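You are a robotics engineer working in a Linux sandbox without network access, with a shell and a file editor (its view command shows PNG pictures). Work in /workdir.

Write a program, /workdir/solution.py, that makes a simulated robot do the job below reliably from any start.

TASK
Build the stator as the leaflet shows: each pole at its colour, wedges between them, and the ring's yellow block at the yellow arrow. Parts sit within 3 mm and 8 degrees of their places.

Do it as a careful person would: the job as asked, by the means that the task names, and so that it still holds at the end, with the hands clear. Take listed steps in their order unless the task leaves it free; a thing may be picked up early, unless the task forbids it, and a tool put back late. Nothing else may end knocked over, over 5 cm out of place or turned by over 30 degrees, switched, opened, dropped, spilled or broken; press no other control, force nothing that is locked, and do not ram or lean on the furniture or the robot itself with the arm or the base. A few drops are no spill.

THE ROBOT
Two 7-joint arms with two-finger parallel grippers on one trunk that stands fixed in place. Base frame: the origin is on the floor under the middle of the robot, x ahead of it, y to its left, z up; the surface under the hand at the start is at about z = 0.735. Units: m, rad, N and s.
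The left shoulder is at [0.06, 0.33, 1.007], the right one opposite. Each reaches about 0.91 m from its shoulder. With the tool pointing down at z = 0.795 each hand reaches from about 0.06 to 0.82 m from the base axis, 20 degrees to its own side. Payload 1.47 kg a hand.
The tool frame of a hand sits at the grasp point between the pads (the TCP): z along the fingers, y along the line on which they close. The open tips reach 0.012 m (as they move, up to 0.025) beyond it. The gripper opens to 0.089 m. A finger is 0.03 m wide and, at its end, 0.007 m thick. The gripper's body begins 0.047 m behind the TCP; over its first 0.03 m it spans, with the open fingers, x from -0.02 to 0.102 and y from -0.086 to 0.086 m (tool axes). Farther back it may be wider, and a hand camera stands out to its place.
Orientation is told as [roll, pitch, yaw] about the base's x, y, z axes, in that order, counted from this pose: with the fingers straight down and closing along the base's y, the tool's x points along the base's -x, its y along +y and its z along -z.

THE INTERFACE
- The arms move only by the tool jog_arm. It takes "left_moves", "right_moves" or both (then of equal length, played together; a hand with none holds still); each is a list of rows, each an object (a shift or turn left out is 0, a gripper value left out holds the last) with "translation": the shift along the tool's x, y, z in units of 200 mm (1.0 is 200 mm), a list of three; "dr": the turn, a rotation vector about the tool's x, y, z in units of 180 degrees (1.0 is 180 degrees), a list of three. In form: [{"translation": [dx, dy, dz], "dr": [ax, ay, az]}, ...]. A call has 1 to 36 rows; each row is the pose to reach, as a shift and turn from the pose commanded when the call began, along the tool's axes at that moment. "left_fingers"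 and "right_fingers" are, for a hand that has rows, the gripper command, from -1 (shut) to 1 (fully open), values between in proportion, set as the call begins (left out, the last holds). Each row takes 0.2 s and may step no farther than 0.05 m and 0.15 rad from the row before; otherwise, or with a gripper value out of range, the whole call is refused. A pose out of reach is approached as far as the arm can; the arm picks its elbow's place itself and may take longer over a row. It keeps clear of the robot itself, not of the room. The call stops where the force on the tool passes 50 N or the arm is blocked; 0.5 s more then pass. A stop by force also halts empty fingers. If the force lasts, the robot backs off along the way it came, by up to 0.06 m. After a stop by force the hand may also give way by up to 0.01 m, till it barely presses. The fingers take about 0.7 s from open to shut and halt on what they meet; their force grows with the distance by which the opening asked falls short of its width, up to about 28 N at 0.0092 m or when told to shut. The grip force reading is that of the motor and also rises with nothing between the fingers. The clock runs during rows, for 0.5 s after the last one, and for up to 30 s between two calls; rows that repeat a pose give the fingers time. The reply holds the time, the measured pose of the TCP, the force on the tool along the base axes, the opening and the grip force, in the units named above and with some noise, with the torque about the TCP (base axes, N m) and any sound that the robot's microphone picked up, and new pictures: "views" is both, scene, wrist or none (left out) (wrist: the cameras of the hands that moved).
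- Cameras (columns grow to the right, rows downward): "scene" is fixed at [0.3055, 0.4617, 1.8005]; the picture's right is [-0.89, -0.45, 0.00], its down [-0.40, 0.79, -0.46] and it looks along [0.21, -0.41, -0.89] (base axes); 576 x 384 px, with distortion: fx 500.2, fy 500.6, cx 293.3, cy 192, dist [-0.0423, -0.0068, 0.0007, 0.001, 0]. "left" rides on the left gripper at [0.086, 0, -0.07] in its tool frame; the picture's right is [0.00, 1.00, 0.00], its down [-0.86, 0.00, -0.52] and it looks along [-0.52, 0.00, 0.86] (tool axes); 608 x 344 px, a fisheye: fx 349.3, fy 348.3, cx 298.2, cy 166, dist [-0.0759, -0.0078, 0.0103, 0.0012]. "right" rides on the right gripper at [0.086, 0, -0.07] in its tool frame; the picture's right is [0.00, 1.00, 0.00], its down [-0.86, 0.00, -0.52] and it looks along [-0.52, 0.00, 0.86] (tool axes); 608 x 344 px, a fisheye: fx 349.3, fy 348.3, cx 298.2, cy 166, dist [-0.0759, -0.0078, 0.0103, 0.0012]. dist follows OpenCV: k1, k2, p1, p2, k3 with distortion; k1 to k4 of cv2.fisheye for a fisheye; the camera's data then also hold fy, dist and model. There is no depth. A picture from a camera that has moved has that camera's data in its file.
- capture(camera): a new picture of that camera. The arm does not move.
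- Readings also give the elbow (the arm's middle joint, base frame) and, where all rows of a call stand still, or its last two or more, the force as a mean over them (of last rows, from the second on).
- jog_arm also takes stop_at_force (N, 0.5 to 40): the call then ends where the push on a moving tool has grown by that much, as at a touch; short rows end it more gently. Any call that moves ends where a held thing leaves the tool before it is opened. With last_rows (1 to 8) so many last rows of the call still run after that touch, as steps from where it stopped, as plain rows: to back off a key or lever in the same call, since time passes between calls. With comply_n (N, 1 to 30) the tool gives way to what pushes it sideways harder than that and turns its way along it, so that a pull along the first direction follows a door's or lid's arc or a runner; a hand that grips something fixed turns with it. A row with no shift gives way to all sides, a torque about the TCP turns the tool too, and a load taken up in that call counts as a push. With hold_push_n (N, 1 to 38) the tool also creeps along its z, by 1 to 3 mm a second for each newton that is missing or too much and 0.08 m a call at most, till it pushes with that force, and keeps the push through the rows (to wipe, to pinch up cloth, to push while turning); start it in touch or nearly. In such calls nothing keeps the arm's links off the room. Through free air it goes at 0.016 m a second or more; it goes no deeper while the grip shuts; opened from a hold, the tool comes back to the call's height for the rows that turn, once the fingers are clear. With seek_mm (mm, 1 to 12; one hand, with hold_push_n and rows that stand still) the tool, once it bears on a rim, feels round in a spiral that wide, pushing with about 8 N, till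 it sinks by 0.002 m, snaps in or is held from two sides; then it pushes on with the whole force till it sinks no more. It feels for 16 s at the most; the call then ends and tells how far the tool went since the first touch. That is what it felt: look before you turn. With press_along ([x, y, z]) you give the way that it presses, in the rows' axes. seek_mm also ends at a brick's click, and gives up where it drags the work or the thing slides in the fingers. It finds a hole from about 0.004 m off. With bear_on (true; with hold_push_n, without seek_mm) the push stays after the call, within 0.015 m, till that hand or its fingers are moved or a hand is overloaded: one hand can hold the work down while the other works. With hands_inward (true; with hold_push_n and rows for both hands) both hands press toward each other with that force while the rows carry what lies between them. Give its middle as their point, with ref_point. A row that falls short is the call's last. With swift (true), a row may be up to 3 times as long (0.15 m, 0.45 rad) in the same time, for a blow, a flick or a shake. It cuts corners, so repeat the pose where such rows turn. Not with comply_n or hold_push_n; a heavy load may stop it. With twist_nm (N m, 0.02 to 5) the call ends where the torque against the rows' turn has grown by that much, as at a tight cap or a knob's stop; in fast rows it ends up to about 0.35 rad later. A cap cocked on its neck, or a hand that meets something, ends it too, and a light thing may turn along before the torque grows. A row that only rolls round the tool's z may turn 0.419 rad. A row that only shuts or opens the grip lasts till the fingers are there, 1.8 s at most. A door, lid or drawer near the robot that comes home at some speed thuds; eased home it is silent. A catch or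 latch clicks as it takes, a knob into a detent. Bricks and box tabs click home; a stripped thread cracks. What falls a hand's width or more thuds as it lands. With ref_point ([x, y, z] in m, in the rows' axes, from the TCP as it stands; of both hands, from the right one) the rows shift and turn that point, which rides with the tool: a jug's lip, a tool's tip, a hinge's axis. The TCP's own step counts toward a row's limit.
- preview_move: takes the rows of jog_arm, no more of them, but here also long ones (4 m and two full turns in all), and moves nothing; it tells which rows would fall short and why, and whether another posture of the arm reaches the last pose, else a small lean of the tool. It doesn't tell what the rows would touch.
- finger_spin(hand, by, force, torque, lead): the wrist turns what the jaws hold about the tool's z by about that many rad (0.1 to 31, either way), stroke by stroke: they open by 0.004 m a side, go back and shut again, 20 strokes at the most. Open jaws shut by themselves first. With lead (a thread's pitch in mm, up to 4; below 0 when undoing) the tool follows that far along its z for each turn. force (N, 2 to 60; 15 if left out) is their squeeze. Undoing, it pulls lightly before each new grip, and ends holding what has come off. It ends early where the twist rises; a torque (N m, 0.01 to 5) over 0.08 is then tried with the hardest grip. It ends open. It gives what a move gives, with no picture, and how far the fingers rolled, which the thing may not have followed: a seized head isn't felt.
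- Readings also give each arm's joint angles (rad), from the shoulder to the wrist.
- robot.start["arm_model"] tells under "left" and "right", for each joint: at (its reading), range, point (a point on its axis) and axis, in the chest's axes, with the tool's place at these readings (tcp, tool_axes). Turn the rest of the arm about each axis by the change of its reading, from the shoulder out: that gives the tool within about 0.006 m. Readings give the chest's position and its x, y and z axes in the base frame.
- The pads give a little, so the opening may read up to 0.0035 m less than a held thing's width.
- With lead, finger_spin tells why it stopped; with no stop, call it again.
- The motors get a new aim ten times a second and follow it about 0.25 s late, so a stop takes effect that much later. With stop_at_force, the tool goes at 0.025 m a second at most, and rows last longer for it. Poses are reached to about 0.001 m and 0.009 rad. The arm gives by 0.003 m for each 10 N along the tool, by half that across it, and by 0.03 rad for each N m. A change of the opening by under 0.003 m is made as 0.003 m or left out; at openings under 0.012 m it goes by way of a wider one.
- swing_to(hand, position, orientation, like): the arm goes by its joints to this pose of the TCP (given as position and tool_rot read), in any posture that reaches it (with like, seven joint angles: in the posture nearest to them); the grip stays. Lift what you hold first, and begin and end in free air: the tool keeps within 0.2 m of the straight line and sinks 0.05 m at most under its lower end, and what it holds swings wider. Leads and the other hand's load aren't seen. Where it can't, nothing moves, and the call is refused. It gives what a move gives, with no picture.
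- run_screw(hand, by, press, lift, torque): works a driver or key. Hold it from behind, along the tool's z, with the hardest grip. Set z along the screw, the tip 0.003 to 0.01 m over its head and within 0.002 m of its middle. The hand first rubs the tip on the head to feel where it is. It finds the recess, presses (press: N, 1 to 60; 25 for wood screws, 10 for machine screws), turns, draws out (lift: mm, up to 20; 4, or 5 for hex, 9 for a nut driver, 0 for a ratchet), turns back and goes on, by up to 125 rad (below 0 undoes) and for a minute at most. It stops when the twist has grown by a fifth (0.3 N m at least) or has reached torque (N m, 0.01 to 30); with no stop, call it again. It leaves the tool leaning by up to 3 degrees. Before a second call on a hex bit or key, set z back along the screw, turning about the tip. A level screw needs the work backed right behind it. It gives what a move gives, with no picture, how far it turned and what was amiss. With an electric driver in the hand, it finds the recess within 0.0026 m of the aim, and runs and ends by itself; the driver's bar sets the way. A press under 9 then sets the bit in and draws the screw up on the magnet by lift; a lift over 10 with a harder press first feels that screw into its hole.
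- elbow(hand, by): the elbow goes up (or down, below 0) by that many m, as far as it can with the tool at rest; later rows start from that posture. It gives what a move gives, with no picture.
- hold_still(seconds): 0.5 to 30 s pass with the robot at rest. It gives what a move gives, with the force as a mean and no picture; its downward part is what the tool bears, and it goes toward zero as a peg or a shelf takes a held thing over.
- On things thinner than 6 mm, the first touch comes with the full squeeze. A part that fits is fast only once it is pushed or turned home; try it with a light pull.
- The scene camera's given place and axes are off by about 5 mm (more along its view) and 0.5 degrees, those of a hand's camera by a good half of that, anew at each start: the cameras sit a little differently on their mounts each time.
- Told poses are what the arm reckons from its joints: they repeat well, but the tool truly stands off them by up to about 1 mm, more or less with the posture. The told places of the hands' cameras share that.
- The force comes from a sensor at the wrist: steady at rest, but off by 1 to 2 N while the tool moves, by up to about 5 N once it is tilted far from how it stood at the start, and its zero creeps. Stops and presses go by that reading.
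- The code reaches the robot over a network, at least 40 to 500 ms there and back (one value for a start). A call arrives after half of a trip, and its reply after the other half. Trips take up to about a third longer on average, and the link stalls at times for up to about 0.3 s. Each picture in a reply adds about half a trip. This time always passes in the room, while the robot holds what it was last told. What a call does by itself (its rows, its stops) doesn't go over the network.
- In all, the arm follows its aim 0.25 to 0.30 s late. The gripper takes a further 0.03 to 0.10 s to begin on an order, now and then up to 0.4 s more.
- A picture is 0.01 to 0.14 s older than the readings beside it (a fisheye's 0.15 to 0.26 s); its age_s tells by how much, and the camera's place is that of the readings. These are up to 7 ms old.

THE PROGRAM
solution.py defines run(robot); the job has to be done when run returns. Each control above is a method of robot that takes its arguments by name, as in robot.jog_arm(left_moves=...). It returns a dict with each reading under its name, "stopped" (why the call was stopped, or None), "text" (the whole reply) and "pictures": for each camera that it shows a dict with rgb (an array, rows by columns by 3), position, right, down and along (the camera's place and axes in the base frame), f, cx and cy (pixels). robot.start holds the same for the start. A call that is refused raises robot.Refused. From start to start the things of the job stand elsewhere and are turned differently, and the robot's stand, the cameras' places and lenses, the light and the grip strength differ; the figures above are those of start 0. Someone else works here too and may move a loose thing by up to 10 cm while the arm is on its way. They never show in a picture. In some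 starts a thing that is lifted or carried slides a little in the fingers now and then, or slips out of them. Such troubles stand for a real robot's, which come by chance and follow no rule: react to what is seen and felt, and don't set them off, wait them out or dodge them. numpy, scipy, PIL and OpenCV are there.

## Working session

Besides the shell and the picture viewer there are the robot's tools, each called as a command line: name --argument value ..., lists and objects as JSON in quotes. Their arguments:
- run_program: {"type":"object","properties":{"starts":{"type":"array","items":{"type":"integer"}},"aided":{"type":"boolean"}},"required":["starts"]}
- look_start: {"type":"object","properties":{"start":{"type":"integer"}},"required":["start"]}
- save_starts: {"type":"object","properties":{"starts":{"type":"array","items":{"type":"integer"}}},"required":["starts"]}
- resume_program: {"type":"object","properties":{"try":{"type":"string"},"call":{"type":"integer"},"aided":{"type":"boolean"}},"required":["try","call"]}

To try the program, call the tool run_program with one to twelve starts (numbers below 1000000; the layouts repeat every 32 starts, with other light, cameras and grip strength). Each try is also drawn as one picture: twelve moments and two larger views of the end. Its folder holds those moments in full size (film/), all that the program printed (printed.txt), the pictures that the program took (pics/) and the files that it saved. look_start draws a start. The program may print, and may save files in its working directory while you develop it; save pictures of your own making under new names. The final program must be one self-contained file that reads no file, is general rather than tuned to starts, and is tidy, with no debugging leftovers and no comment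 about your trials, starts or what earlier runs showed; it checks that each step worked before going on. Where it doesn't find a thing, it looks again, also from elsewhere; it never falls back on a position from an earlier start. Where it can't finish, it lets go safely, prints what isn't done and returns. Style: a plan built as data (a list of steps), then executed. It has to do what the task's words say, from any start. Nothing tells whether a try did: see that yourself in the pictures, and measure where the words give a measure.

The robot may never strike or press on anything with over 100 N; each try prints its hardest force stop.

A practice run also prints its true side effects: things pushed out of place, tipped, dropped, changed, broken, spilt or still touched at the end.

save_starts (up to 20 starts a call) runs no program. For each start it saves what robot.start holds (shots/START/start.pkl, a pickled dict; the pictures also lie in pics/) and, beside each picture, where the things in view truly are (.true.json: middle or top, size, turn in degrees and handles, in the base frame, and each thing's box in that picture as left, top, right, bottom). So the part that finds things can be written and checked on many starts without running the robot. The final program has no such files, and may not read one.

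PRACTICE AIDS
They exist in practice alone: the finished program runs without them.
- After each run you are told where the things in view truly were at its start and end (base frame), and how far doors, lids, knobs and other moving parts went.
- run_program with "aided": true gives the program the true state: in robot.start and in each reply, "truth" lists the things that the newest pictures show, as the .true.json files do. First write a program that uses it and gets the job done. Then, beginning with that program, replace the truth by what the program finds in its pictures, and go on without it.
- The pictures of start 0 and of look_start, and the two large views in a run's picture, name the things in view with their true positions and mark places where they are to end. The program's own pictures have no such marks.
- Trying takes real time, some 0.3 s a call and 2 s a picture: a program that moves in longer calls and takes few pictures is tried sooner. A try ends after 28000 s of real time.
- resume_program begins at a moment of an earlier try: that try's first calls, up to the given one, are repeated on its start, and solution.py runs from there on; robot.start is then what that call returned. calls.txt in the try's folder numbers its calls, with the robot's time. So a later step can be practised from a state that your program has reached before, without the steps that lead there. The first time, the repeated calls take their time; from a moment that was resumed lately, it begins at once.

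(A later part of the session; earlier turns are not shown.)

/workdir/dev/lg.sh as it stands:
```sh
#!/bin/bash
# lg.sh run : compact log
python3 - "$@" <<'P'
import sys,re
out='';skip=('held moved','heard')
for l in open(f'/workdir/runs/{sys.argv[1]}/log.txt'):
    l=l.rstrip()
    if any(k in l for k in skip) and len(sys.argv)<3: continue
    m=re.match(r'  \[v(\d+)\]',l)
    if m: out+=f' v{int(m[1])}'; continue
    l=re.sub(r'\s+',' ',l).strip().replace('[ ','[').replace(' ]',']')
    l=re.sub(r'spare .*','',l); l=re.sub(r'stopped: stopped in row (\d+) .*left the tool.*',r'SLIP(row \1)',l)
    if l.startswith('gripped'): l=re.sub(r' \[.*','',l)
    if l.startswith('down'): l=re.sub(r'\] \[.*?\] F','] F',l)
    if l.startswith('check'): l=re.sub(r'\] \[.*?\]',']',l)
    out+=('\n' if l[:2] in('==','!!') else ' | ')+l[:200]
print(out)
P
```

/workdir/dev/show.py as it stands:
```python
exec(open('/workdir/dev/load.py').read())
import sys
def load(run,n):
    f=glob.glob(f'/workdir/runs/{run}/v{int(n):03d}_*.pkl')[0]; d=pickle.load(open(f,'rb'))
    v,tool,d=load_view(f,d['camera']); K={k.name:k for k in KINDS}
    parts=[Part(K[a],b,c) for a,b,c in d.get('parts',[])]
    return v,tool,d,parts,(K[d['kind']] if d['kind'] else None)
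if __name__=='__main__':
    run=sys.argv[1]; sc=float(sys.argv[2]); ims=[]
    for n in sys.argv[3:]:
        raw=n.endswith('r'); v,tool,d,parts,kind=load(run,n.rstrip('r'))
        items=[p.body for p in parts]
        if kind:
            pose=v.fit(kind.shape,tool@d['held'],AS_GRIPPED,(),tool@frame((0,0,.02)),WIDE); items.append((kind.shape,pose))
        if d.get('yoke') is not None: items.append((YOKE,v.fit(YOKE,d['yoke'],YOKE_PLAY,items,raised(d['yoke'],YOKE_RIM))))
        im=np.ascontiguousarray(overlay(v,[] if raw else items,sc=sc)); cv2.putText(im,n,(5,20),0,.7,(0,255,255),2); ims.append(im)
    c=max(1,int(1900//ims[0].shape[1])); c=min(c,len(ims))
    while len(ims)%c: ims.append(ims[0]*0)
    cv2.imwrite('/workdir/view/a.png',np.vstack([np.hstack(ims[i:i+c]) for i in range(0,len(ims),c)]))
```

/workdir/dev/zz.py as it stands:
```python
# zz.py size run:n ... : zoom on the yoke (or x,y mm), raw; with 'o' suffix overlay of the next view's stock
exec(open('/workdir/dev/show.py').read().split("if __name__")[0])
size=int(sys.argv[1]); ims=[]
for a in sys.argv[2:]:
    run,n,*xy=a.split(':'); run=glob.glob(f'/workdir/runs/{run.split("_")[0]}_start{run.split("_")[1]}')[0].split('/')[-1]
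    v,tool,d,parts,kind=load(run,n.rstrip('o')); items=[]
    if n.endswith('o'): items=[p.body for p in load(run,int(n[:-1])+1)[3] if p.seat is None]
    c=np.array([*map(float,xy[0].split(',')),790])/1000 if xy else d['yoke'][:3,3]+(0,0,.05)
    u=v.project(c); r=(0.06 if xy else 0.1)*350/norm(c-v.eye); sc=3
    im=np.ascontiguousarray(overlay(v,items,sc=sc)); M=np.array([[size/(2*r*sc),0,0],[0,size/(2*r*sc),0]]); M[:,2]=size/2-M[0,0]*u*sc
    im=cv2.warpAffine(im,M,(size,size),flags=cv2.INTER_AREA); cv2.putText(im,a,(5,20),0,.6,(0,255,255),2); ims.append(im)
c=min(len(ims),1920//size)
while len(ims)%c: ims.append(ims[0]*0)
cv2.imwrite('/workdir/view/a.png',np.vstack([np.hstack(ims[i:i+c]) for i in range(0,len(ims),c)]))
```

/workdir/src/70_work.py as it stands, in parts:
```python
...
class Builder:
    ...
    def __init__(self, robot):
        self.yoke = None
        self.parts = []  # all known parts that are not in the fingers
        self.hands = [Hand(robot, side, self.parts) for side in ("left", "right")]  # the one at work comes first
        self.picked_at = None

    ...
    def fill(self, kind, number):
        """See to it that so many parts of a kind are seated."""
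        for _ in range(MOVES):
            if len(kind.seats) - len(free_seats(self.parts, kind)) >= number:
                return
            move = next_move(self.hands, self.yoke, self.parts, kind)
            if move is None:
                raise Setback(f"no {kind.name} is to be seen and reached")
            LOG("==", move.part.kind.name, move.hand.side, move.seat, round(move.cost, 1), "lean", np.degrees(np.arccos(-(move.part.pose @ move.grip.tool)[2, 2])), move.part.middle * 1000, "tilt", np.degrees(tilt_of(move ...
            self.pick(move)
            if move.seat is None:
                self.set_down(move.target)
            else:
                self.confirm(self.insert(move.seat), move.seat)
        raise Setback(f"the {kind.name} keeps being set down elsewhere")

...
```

View /workdir/view/a.png

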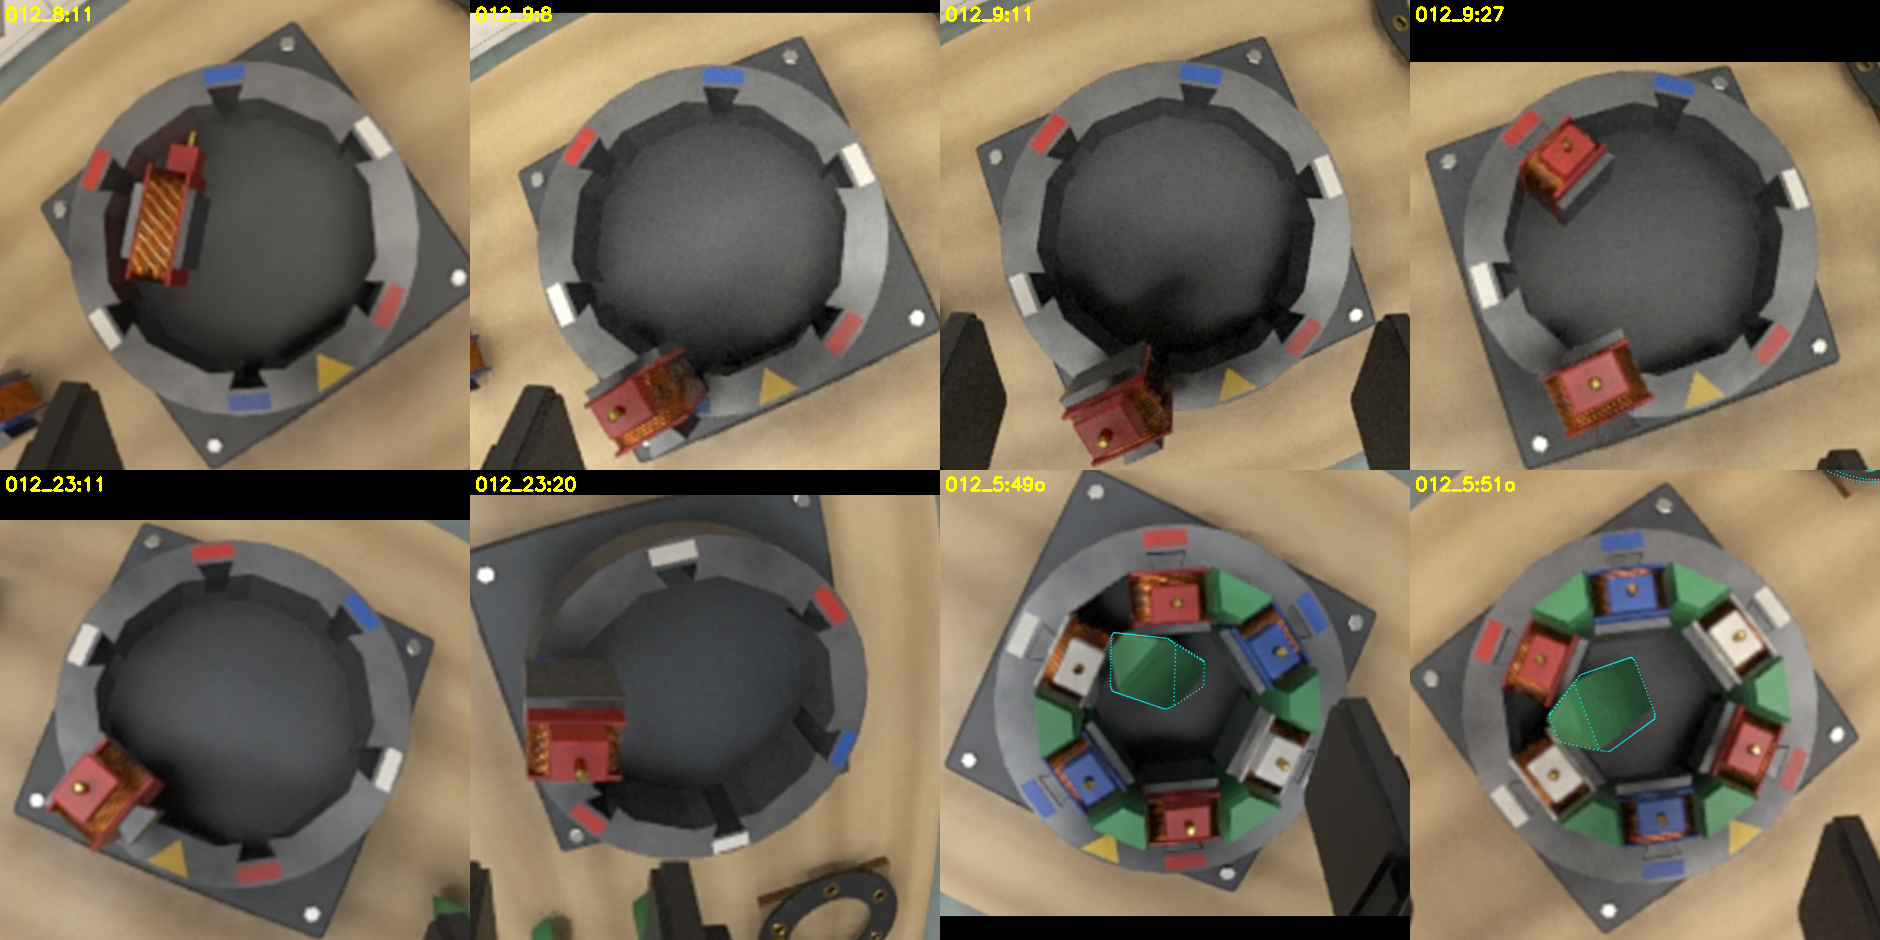

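```bash
cd /workdir && for s in 7 16; do echo "#### $s"; dev/lg.sh 012_start$s | sed -E 's/ gripcost/ gc/; s/the fingers//; s/\| in hand/| ih/g; s/ F \[[^]]*\]//g; s/missing \[\]//g' | grep -B1 -A0 '!!' | grep -v '^--' | cut -c1-260; done
```

```text
#### 7
== red pole left 0 0.3 lean 10.05 [747.9 264.8 784.9] tilt 0.05 gc 0.03 -> [694.3 124.8 759.4] 0 v10 | sight 0.68 | gripped 18.0 18.0 | FORCED DROP at row 4 of 6
!! seat red pole 2: the red pole slipped out of  [691.5 123.3 925.1] 80.7 v11 | stock 2 lost [] new [] missing ['red pole'] 8.3 v12 | stock 1 lost [] new [] missing ['red pole'] 0.3 v13 | stock 1 lost [] new [] missing ['red pole'] 0.37 v14 | stock 2 lost [] n
== red pole left None 19.9 lean 30.0 [831. 273.3 763.6] tilt 88.08 gc 6.47 -> [542.1 439.8 747.4] 0 v24 | sight 0.46 | stock 2 lost ['red pole'] new [('red pole', [822, 269, 781], 51)]  14.98
!! seat red pole 2: the red pole isn't where it was thought to be [795.3 275.1 911.] 165.2 v25 | stock 2 lost [] new []  12.09
== red pole left 0 0.9 lean 50.86 [819.8 268.3 780.8] tilt 50.86 gc 0.0 -> [694.4 124.7 759.3] 0 v26 | sight 0.45 | gripped 17.5 18.0
!! seat red pole 2: the red pole slipped out of  [790.4 264.4 906.9] 222.6 v27 | stock 2 lost [] new [('red pole', [832, 269, 764], 90)]  13.9
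== red pole left None 9.5 lean 27.15 [542. 442.7 774.7] tilt 86.91 gc 1.27 -> [542.1 439.8 747.4] 0 v30 | sight 0.0 | stock 2 lost ['red pole'] new [('red pole', [542, 456, 764], 90)]  1.33
!! seat red pole 2: the red pole isn't where it was thought to be [507.1 433.8 921.1] 286.8 v31 | stock 2 lost [] new []  0.25
== red pole left None 11.9 lean 30.0 [542.1 456.2 763.9] tilt 90.0 gc 2.47 -> [542.1 439.8 747.4] 0 v32 | sight 0.69 | gripped 31.9 31.9 | SLIP(row 4)
!! seat red pole 2: the red pole slipped out of  [541.3 474.4 872.5] 310.1 v33 | stock 2 lost [] new [('red pole', [540, 487, 764], 90)]  1.1
== red pole left None 9.5 lean 30.0 [539.9 487.4 763.9] tilt 90.0 gc 1.27 -> [542.1 439.8 747.4] 0 v34 | sight 0.71 | gripped 31.9 31.9 | SLIP(row 4)
!! seat red pole 2: the red pole slipped out of  [539.8 486.1 874.6] 336.8 v35 | stock 2 lost [] new [('red pole', [532, 462, 764], 90)]  1.09
== white pole left 0 0.8 lean 30.19 [759.8 338.5 785.5] tilt 0.2 gc 0.27 -> [652. 149.1 759.3] 0 v44 | sight 0.75 | gripped 18.0 18.0 | FORCED DROP at row 3 of 8
!! seat white pole 2: the white pole slipped out of  [665.6 171.5 926.9] 459.1 v45 | stock 2 lost [] new [('white pole', [719, 265, 785], 0)]  0.54
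== blue pole left 0 0.1 lean 0.25 [565.1 339.9 785.1] tilt 0.25 gc 0.0 -> [609.7 124.6 759.3] 0 v49 | sight 0.64 | gripped 18.0 18.0 | FORCED DROP at row 7 of 8
!! seat blue pole 1: the blue pole slipped out of  [613.1 122.4 923.3] 511.7 v50 | stock 2 lost [] new [] missing ['blue pole'] 23.21 v51 | stock 1 lost [] new [('blue pole', [627, 93, 775], 90)]  3.92
!! seat blue pole 1: no blue pole is to be seen and reached [586.1 291.6 969.8] 542.7 v52 | stock 2 lost ['blue pole'] new [('blue pole', [612, 117, 795], 2)]  19.86 v53 | check [-0.2 -0.1 -0.1] 0.09
== blue pole left 0 0.2 lean 0.21 [675.2 250.2 785.] tilt 0.21 gc 0.0 -> [609.7 124.6 759.3] 0 v54 | sight 0.72 | stock 1 lost [] new [] missing ['blue pole'] 0.06 | gripped 18.0 18.0 v55 | ih 0.7 | down [-0.2 -0.4 0.9] True  v56 | check [-0.3 -0.3 0.8] 0.7
!! seat blue pole 2: no blue pole is to be seen and reached [613.6 121.8 869.2] 605.9 v57 | stock 2 lost [] new [('blue pole', [518, 129, 763], 90)]  4.29
== blue pole right None 9.0 lean 30.01 [518. 128.7 763.1] tilt 90.01 gc 1.27 -> [586.3 312.5 747.3] 0 v58 | sight 0.75 | gripped 33.1 33.35 | SLIP(row 16)
!! seat blue pole 2: the blue pole slipped out of  [566.5 264.4 928.6] 640.1 v59 | stock 2 lost [] new [('blue pole', [562, 302, 763], 90)]  1.29
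== wedge left 3 0.2 lean 0.07 [537.2 -49.6 779.8] tilt 0.07 gc 0.0 -> [602.8 100.2 775.3] 0 v65 | sight 0.81 | gripped 15.6 15.6 | FORCED DROP at row 15 of 25
!! seat wedge 1: the wedge slipped out of  [586.6 63.9 919.9] 733.0 v66 | stock 2 lost [] new [('wedge', [577, 43, 790], 0)]  0.38
== wedge left 1 0.4 lean 19.93 [601.7 -49.3 780.6] tilt 0.08 gc 0.12 -> [676.7 142.9 775.3] 0 v70 | sight 0.67 | gripped 16.1 15.6 | FORCED DROP at row 1 of 8
!! seat wedge 2: the wedge slipped out of  [648.2 71.1 922.6] 789.5 v71 | stock 2 lost [] new [('wedge', [586, -61, 756], 90)]  0.85
== wedge left 0 0.5 lean 20.19 [602.7 -114.1 780.3] tilt 0.21 gc 0.12 -> [701.4 100.2 775.3] 0 v75 | sight 0.81 | gripped 16.1 15.6 | FORCED DROP at row 1 of 8
!! seat wedge 3: the wedge slipped out of  [664.5 20.1 921.9] 845.8 v76 | stock 2 lost [] new [('wedge', [644, -65, 755], 90)]  0.87
== wedge left 2 0.7 lean 30.04 [536.8 -173.9 780.] tilt 0.07 gc 0.27 -> [627.4 142.9 775.3] 0 v77 | sight 0.81 | gripped 16.1 15.6 v78 | ih 0.74 | down [0.3 -0.8 16.4] False  v79 | check [0.1 -0.4 6.9] 0.79 v80 | check [0. 0. 0.] 0.0
!! seat wedge 3: the wedge isn't in its seat [629.1 145.4 866.9] 887.6 v81 | stock 2 lost [] new [('wedge', [629, 142, 793], 3)]  0.37 v82 | check [-0.2 0.1 -0.] 0.64
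== wedge left None 9.0 lean 38.31 [644. -64. 759.9] tilt 98.3 gc 1.27 -> [541.9 312.6 747.4] 0 v86 | sight 0.91 | gripped 21.6 25.67 | SLIP(row 3)
!! seat wedge 5: the wedge slipped out of  [631.1 -62.9 834.8] 960.8 v87 | stock 2 lost [] new [('wedge', [648, -64, 759], 83)]  0.87
== wedge left None 9.0 lean 36.82 [647.7 -63.8 758.8] tilt 96.82 gc 1.27 -> [541.9 312.6 747.4] 0 v88 | sight 0.9 | gripped 22.1 25.67 | SLIP(row 3)
!! seat wedge 5: the wedge slipped out of  [635.4 -62.8 840.9] 990.9 v89 | stock 2 lost [] new [('wedge', [650, -64, 758], 83)]  0.82
== wedge left 0 0.4 lean 19.98 [630.8 355.5 780.2] tilt 0.17 gc 0.12 -> [701.4 100.2 775.3] 0 v97 | sight 0.01 | stock 1 lost ['wedge'] new [('wedge', [636, 347, 780], 0)]  0.27
!! seat wedge 6: the wedge isn't where it was thought to be [630.5 355.1 921.7] 1103.7 v98 | stock 2 lost [] new []  0.04
#### 16
== red pole left 0 3.9 lean 40.09 [797.5 115.1 784.3] tilt 0.11 gc 0.49 -> [743.9 -24.7 759.3] 0 v13 | sight 0.69 | gripped 18.0 18.0 v14 | ih 0.65 | down [-0.1 -0.3 0.2] False  v15 | check [0.4 -0.1 2.5] 0.69
!! seat red pole 2: the red pole hasn't gone home [733.2 -31.4 871.9] 100.3 v16 | stock 2 lost ['white pole'] new [('white pole', [781, 199, 785], 0)]  44.02 v17 | check [-0. 0.2 -0.3] 0.64
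== white pole left 0 0.9 lean 20.02 [706.2 192.4 784.6] tilt 0.04 gc 0.32 -> [701.6 -0.3 759.4] 0 v18 | sight 0.8 | gripped 14.0 14.0 | SLIP(row 4)
!! seat white pole 1: the white pole slipped out of  [706.1 184.8 917.4] 161.4 v19 | stock 2 lost ['blue pole'] new [('white pole', [659, 183, 763], 90), ('blue pole', [566, 197, 764], 90)]  5.14
== blue pole left 0 0.5 lean 9.71 [704.7 114.7 783.3] tilt 0.33 gc 0.03 -> [659.3 -24.9 759.4] 0 v28 | sight 0.71 | gripped 18.0 18.0 | FORCED DROP at row 1 of 6
!! seat blue pole 1: the blue pole slipped out of  [673.1 -4.2 926.7] 282.5 v29 | stock 2 lost [] new [('blue pole', [697, 92, 785], 0)]  0.41
== blue pole right 1 0.8 lean 29.85 [592.1 163.4 784.6] tilt 0.18 gc 0.27 -> [744. -73.6 759.3] 0 v35 | sight 0.62 | gripped 18.0 18.0 | FORCED DROP at row 8 of 10
!! seat blue pole 2: the blue pole slipped out of  [736.9 -69.5 927.8] 371.3 v36 | stock 2 lost [] new [('blue pole', [707, -61, 795], 0)]  0.62
== blue pole right None 6.6 lean 19.99 [706.9 -61.2 794.9] tilt 0.01 gc 0.12 -> [591.6 163.3 747.5] 0 v37 | sight 0.69 | gripped 18.0 18.0 | SLIP(row 9)
!! seat blue pole 2: the blue pole slipped out of  [587.9 160.1 928.8] 392.9 v38 | stock 2 lost [] new [('blue pole', [607, 131, 785], 0)]  0.18
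== wedge right 3 0.3 lean 0.06 [651.8 -323. 779.7] tilt 0.06 gc 0.0 -> [652.4 -49.3 775.4] 0 v42 | sight 0.73 | gripped 16.0 15.6 | FORCED DROP at row 8 of 24
!! seat wedge 1: the wedge slipped out of  [652.5 -185.8 920.3] 450.2 v43 | stock 2 lost [] new [('wedge', [626, -265, 755], 90)]  0.95
== wedge right 4 0.4 lean 20.13 [584.5 -260.4 779.6] tilt 0.14 gc 0.12 -> [677.1 -92. 775.4] 0 v47 | sight 0.65 | stock 1 lost ['wedge'] new [('wedge', [586, -199, 780], 1)]  0.26 | gripped 16.0 15.6 | FORCED DROP at row 5 of 14
!! seat wedge 2: the wedge slipped out of  [644.1 -152.4 923.6] 510.7 v48 | stock 2 lost ['wedge'] new [('wedge', [590, -231, 756], 90), ('wedge', [516, -202, 744], 90)]  1.57
== wedge right None 9.3 lean 30.0 [593.1 -264.9 760.2] tilt 89.63 gc 1.47 -> [592.1 -261.9 747.5] 0 v67 | sight 0.37 | stock 2 lost ['wedge'] new [('wedge', [595, -264, 756], 90)]  0.74
!! seat wedge 6: the wedge isn't where it was thought to be [555.1 -272.2 922.4] 746.9 v68 | stock 2 lost [] new []  0.04
== wedge right 2 0.4 lean 19.81 [638.1 -346. 780.5] tilt 0.3 gc 0.12 -> [676.9 -6.6 775.4] 0 v71 | sight 0.74 | gripped 16.0 15.6 | FORCED DROP at row 12 of 12
!! seat wedge 6: the wedge slipped out of  [676.5 -7. 923.9] 803.9 v72 | stock 2 lost [] new [('wedge', [678, -8, 812], 4)]  0.64 v73 | check [0. -0. -0.2] 0.6
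== ring right 0 0.5 lean 9.85 [772.3 -265.2 766.] tilt 0.23 gc 0.03 -> [701.7 -49.2 824.2] 0 v74 | sight 0.79 | gripped 18.0 17.6 | SLIP(row 3)
!! seat ring 1: the ring slipped out of  [727.3 -262.4 876.4] 829.0 v75 | stock 2 lost [] new [('ring', [772, -264, 766], 0)]  0.42
```

```bash
cd /workdir && for s in 7 16 6; do echo "#### $s"; dev/lg.sh 012_start$s | sed -E 's/ gripcost/ gc/; s/the fingers//; s/\| in hand/| ih/g; s/ F \[[^]]*\]//g; s/missing \[\]//g' | grep  'None' | cut -c1-200 | head -12; done; python3 dev/zz.py 380 012_7:86o:644,-64 012_7:88o:644,-64 012_7:90o:644,-64 012_6:57 012_6:60 012_7:24:831,273 012_7:26:831,273 012_7:50 012_7:80 012_16:67o:593,-265
```

```text
#### 7
== red pole left None 19.9 lean 30.0 [831. 273.3 763.6] tilt 88.08 gc 6.47 -> [542.1 439.8 747.4] 0 v24 | sight 0.46 | stock 2 lost ['red pole'] new [('red pole', [822, 269, 781], 51)]  14.98
== red pole left None 19.2 lean 30.0 [832. 269.4 763.7] tilt 90.03 gc 1.47 -> [541.9 402.6 763.3] 90 v28 | sight 0.56 | gripped 32.4 31.9 v29 | ih 0.43 | set down [-0.5 -0.6 9.] [0.3 -0.2 -1.7]
== red pole left None 9.5 lean 27.15 [542. 442.7 774.7] tilt 86.91 gc 1.27 -> [542.1 439.8 747.4] 0 v30 | sight 0.0 | stock 2 lost ['red pole'] new [('red pole', [542, 456, 764], 90)]  1.33
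== red pole left None 11.9 lean 30.0 [542.1 456.2 763.9] tilt 90.0 gc 2.47 -> [542.1 439.8 747.4] 0 v32 | sight 0.69 | gripped 31.9 31.9 | SLIP(row 4)
== red pole left None 9.5 lean 30.0 [539.9 487.4 763.9] tilt 90.0 gc 1.27 -> [542.1 439.8 747.4] 0 v34 | sight 0.71 | gripped 31.9 31.9 | SLIP(row 4)
== red pole left None 9.5 lean 29.99 [532.1 461.9 763.8] tilt 89.99 gc 1.27 -> [542.1 439.8 747.4] 0 v36 | sight 0.68 | gripped 31.9 31.9 v37 | ih 0.63 | set down [0.5 0.5 1.2] [0.2 -0.7 0.]
== blue pole right None 9.0 lean 30.01 [518. 128.7 763.1] tilt 90.01 gc 1.27 -> [586.3 312.5 747.3] 0 v58 | sight 0.75 | gripped 33.1 33.35 | SLIP(row 16)
== blue pole left None 8.8 lean 30.0 [561.7 302.4 763.1] tilt 90.0 gc 1.27 -> [586.3 397.7 747.4] 0 v60 | sight 0.63 | gripped 32.9 33.35 v61 | ih 0.51 | set down [-0. -0.2 -0.5] [0.5 0.2 -0.3]
== wedge left None 9.0 lean 38.31 [644. -64. 759.9] tilt 98.3 gc 1.27 -> [541.9 312.6 747.4] 0 v86 | sight 0.91 | gripped 21.6 25.67 | SLIP(row 3)
== wedge left None 9.0 lean 36.82 [647.7 -63.8 758.8] tilt 96.82 gc 1.27 -> [541.9 312.6 747.4] 0 v88 | sight 0.9 | gripped 22.1 25.67 | SLIP(row 3)
== wedge left None 9.1 lean 37.04 [650. -64.2 758.5] tilt 97.04 gc 1.27 -> [541.9 312.6 747.4] 0 v90 | sight 0.91 | gripped 27.6 25.67 v91 | ih 0.74 | set down [0.6 -0.6 0.3] [0.6 -0.8 0.5]
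== wedge left None 9.1 lean 29.9 [585.3 -60.7 756.9] tilt 89.89 gc 1.27 -> [629.9 355.2 747.3] 0 v95 | sight 0.9 | gripped 18.0 21.85 v96 | ih 0.24 | set down [0.9 0.2 0.6] [0.7 -0.3 0.4]
#### 16
== white pole left None 11.3 lean 49.99 [658.7 182.9 762.9] tilt 89.99 gc 1.76 -> [810.8 163.3 747.2] 0 v23 | sight 0.78 | gripped 33.3 33.35 v24 | ih 0.66 | set down [0.1 -0.4 3.5] [0.6 0.3 0.3]
== blue pole right None 9.5 lean 30.1 [565.3 197.6 764.2] tilt 90.1 gc 1.27 -> [591.6 163.3 747.5] 0 v33 | sight 0.7 | gripped 32.0 31.9 v34 | ih 0.65 | set down [0.4 0.1 -0.2] [-0.6 1.4 -0.5]
== blue pole right None 6.6 lean 19.99 [706.9 -61.2 794.9] tilt 0.01 gc 0.12 -> [591.6 163.3 747.5] 0 v37 | sight 0.69 | gripped 18.0 18.0 | SLIP(row 9)
== wedge right None 8.9 lean 30.04 [625.4 -264.6 755.3] tilt 90.04 gc 1.27 -> [636.3 -346.9 747.5] 0 v55 | sight 0.92 | gripped 27.5 27.86 v56 | ih 0.71 | set down [-0.1 0.2 1.] [-1. 0.9 0.5]
== wedge left None 10.0 lean 62.94 [516.1 -199.2 746.] tilt 102.93 gc 1.76 -> [591.2 163.1 747.5] 0 v60 | sight 0.76 | gripped 23.2 21.85 v61 | ih 0.79 | set down [0.2 0.3 -0.2] [-0.1 1.4 0.5]
== wedge right None 17.0 lean 0.28 [587.9 -231.3 756.2] tilt 90.0 gc 1.0 -> [608.3 -290. 756.1] 90 v65 | sight 0.96 | gripped 18.0 21.85 v66 | ih 0.78 | set down [0.9 0.1 -0.5] [0.4 0.6 0.9]
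== wedge right None 9.3 lean 30.0 [593.1 -264.9 760.2] tilt 89.63 gc 1.47 -> [592.1 -261.9 747.5] 0 v67 | sight 0.37 | stock 2 lost ['wedge'] new [('wedge', [595, -264, 756], 90)]  0.74
== wedge right None 9.0 lean 30.0 [594.3 -264.4 756.1] tilt 90.0 gc 1.27 -> [636.3 -346.9 747.5] 0 v69 | sight 0.91 | gripped 19.2 21.85 v70 | ih 0.79 | set down [0.6 -0.2 0.8] [0.1 0.7 1.3]
#### 6
== red pole left None 16.9 lean 30.0 [643.1 96.7 763.] tilt 90.0 gc 4.47 -> [592.4 70.1 747.4] 0 v15 | sight 0.65 | gripped 32.7 33.05 v16 | ih 0.66 | set down [0.1 0.3 1.2] [1.5 -0.2 0.6]
== red pole left None 12.8 lean 30.0 [592. 19.9 763.9] tilt 90.07 gc 2.47 -> [592.4 70.5 747.4] 0 v20 | sight 0.77
== red pole left None 13.8 lean 50.0 [592.8 19.4 762.3] tilt 93.42 gc 2.96 -> [592.4 70.5 747.4] 0 v22 | sight 0.78
== red pole left None 13.8 lean 50.0 [593. 19.5 762.3] tilt 93.44 gc 2.96 -> [592.4 70.5 747.4] 0 v24 | sight 0.79 | gripped 32.0 32.46 v25 | ih 0.6 | set down [0.3 -0.4 0.6] [1.5 -0.3 -0.4]
== white pole left None 8.1 lean 19.86 [707.1 141.7 785.1] tilt 0.27 gc 0.12 -> [591.6 70.3 747.4] 0 v32 | sight 0.8 | gripped 18.2 18.0 v33 | ih 0.7 | set down [0.3 -0.5 0.7] [0.7 -0.3 -2.2]
== white pole left None 15.8 lean 50.0 [623.2 52.5 763.] tilt 89.98 gc 3.96 -> [591.6 70.5 747.4] 0 v36 | sight 0.9 | gripped 33.3 33.06 v37 | ih 0.66 | set down [0.6 0. 0.5] [1.6 -0.6 0.6]
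== blue pole left None 9.2 lean 30.63 [605.6 179.5 766.1] tilt 90.63 gc 1.27 -> [591.9 113.2 747.5] 0 v43 | sight 0.74 | gripped 31.4 31.9 v44 | ih 0.4 | set down [-0.1 0.2 -1.7] [-2.5 -0.6 -2.8]
== blue pole left None 21.5 lean 25.0 [730.3 41.9 762.9] tilt 90.03 gc 3.19 -> [624.6 131.2 763.1] 90 v48 | sight 0.68
== blue pole right None 22.3 lean 30.0 [731.4 39.7 763.2] tilt 90.03 gc 3.47 -> [624.6 131.2 763.1] 90 v50 | sight 0.66 | gripped 33.3 33.04 v51 | ih 0.59 | set down [0.2 0.3 0.2] [0.8 -0.2 0.1]
== blue pole left None 9.0 lean 30.03 [592.2 113. 763.2] tilt 90.03 gc 1.27 -> [591.5 198. 747.5] 0 v52 | sight 0.73 | gripped 33.3 33.35 v53 | ih 0.59 | set down [0.3 -0.2 0.4] [1.3 -0.3 0.7]
== blue pole right None 27.7 lean 0.0 [638.3 -46. 774.6] tilt 81.77 gc 6.2 -> [624.4 131.6 763.4] 90 v57 | sight 0.21 | stock 2 lost ['blue pole'] new [] missing ['blue pole'] 26.86
== blue pole left None 30.3 lean 0.0 [650. -36.4 774.6] tilt 80.56 gc 7.2 -> [591.8 160.3 763.5] 90 v60 | sight 0.29 | stock 2 lost ['blue pole'] new [] missing ['blue pole'] 25.03
```

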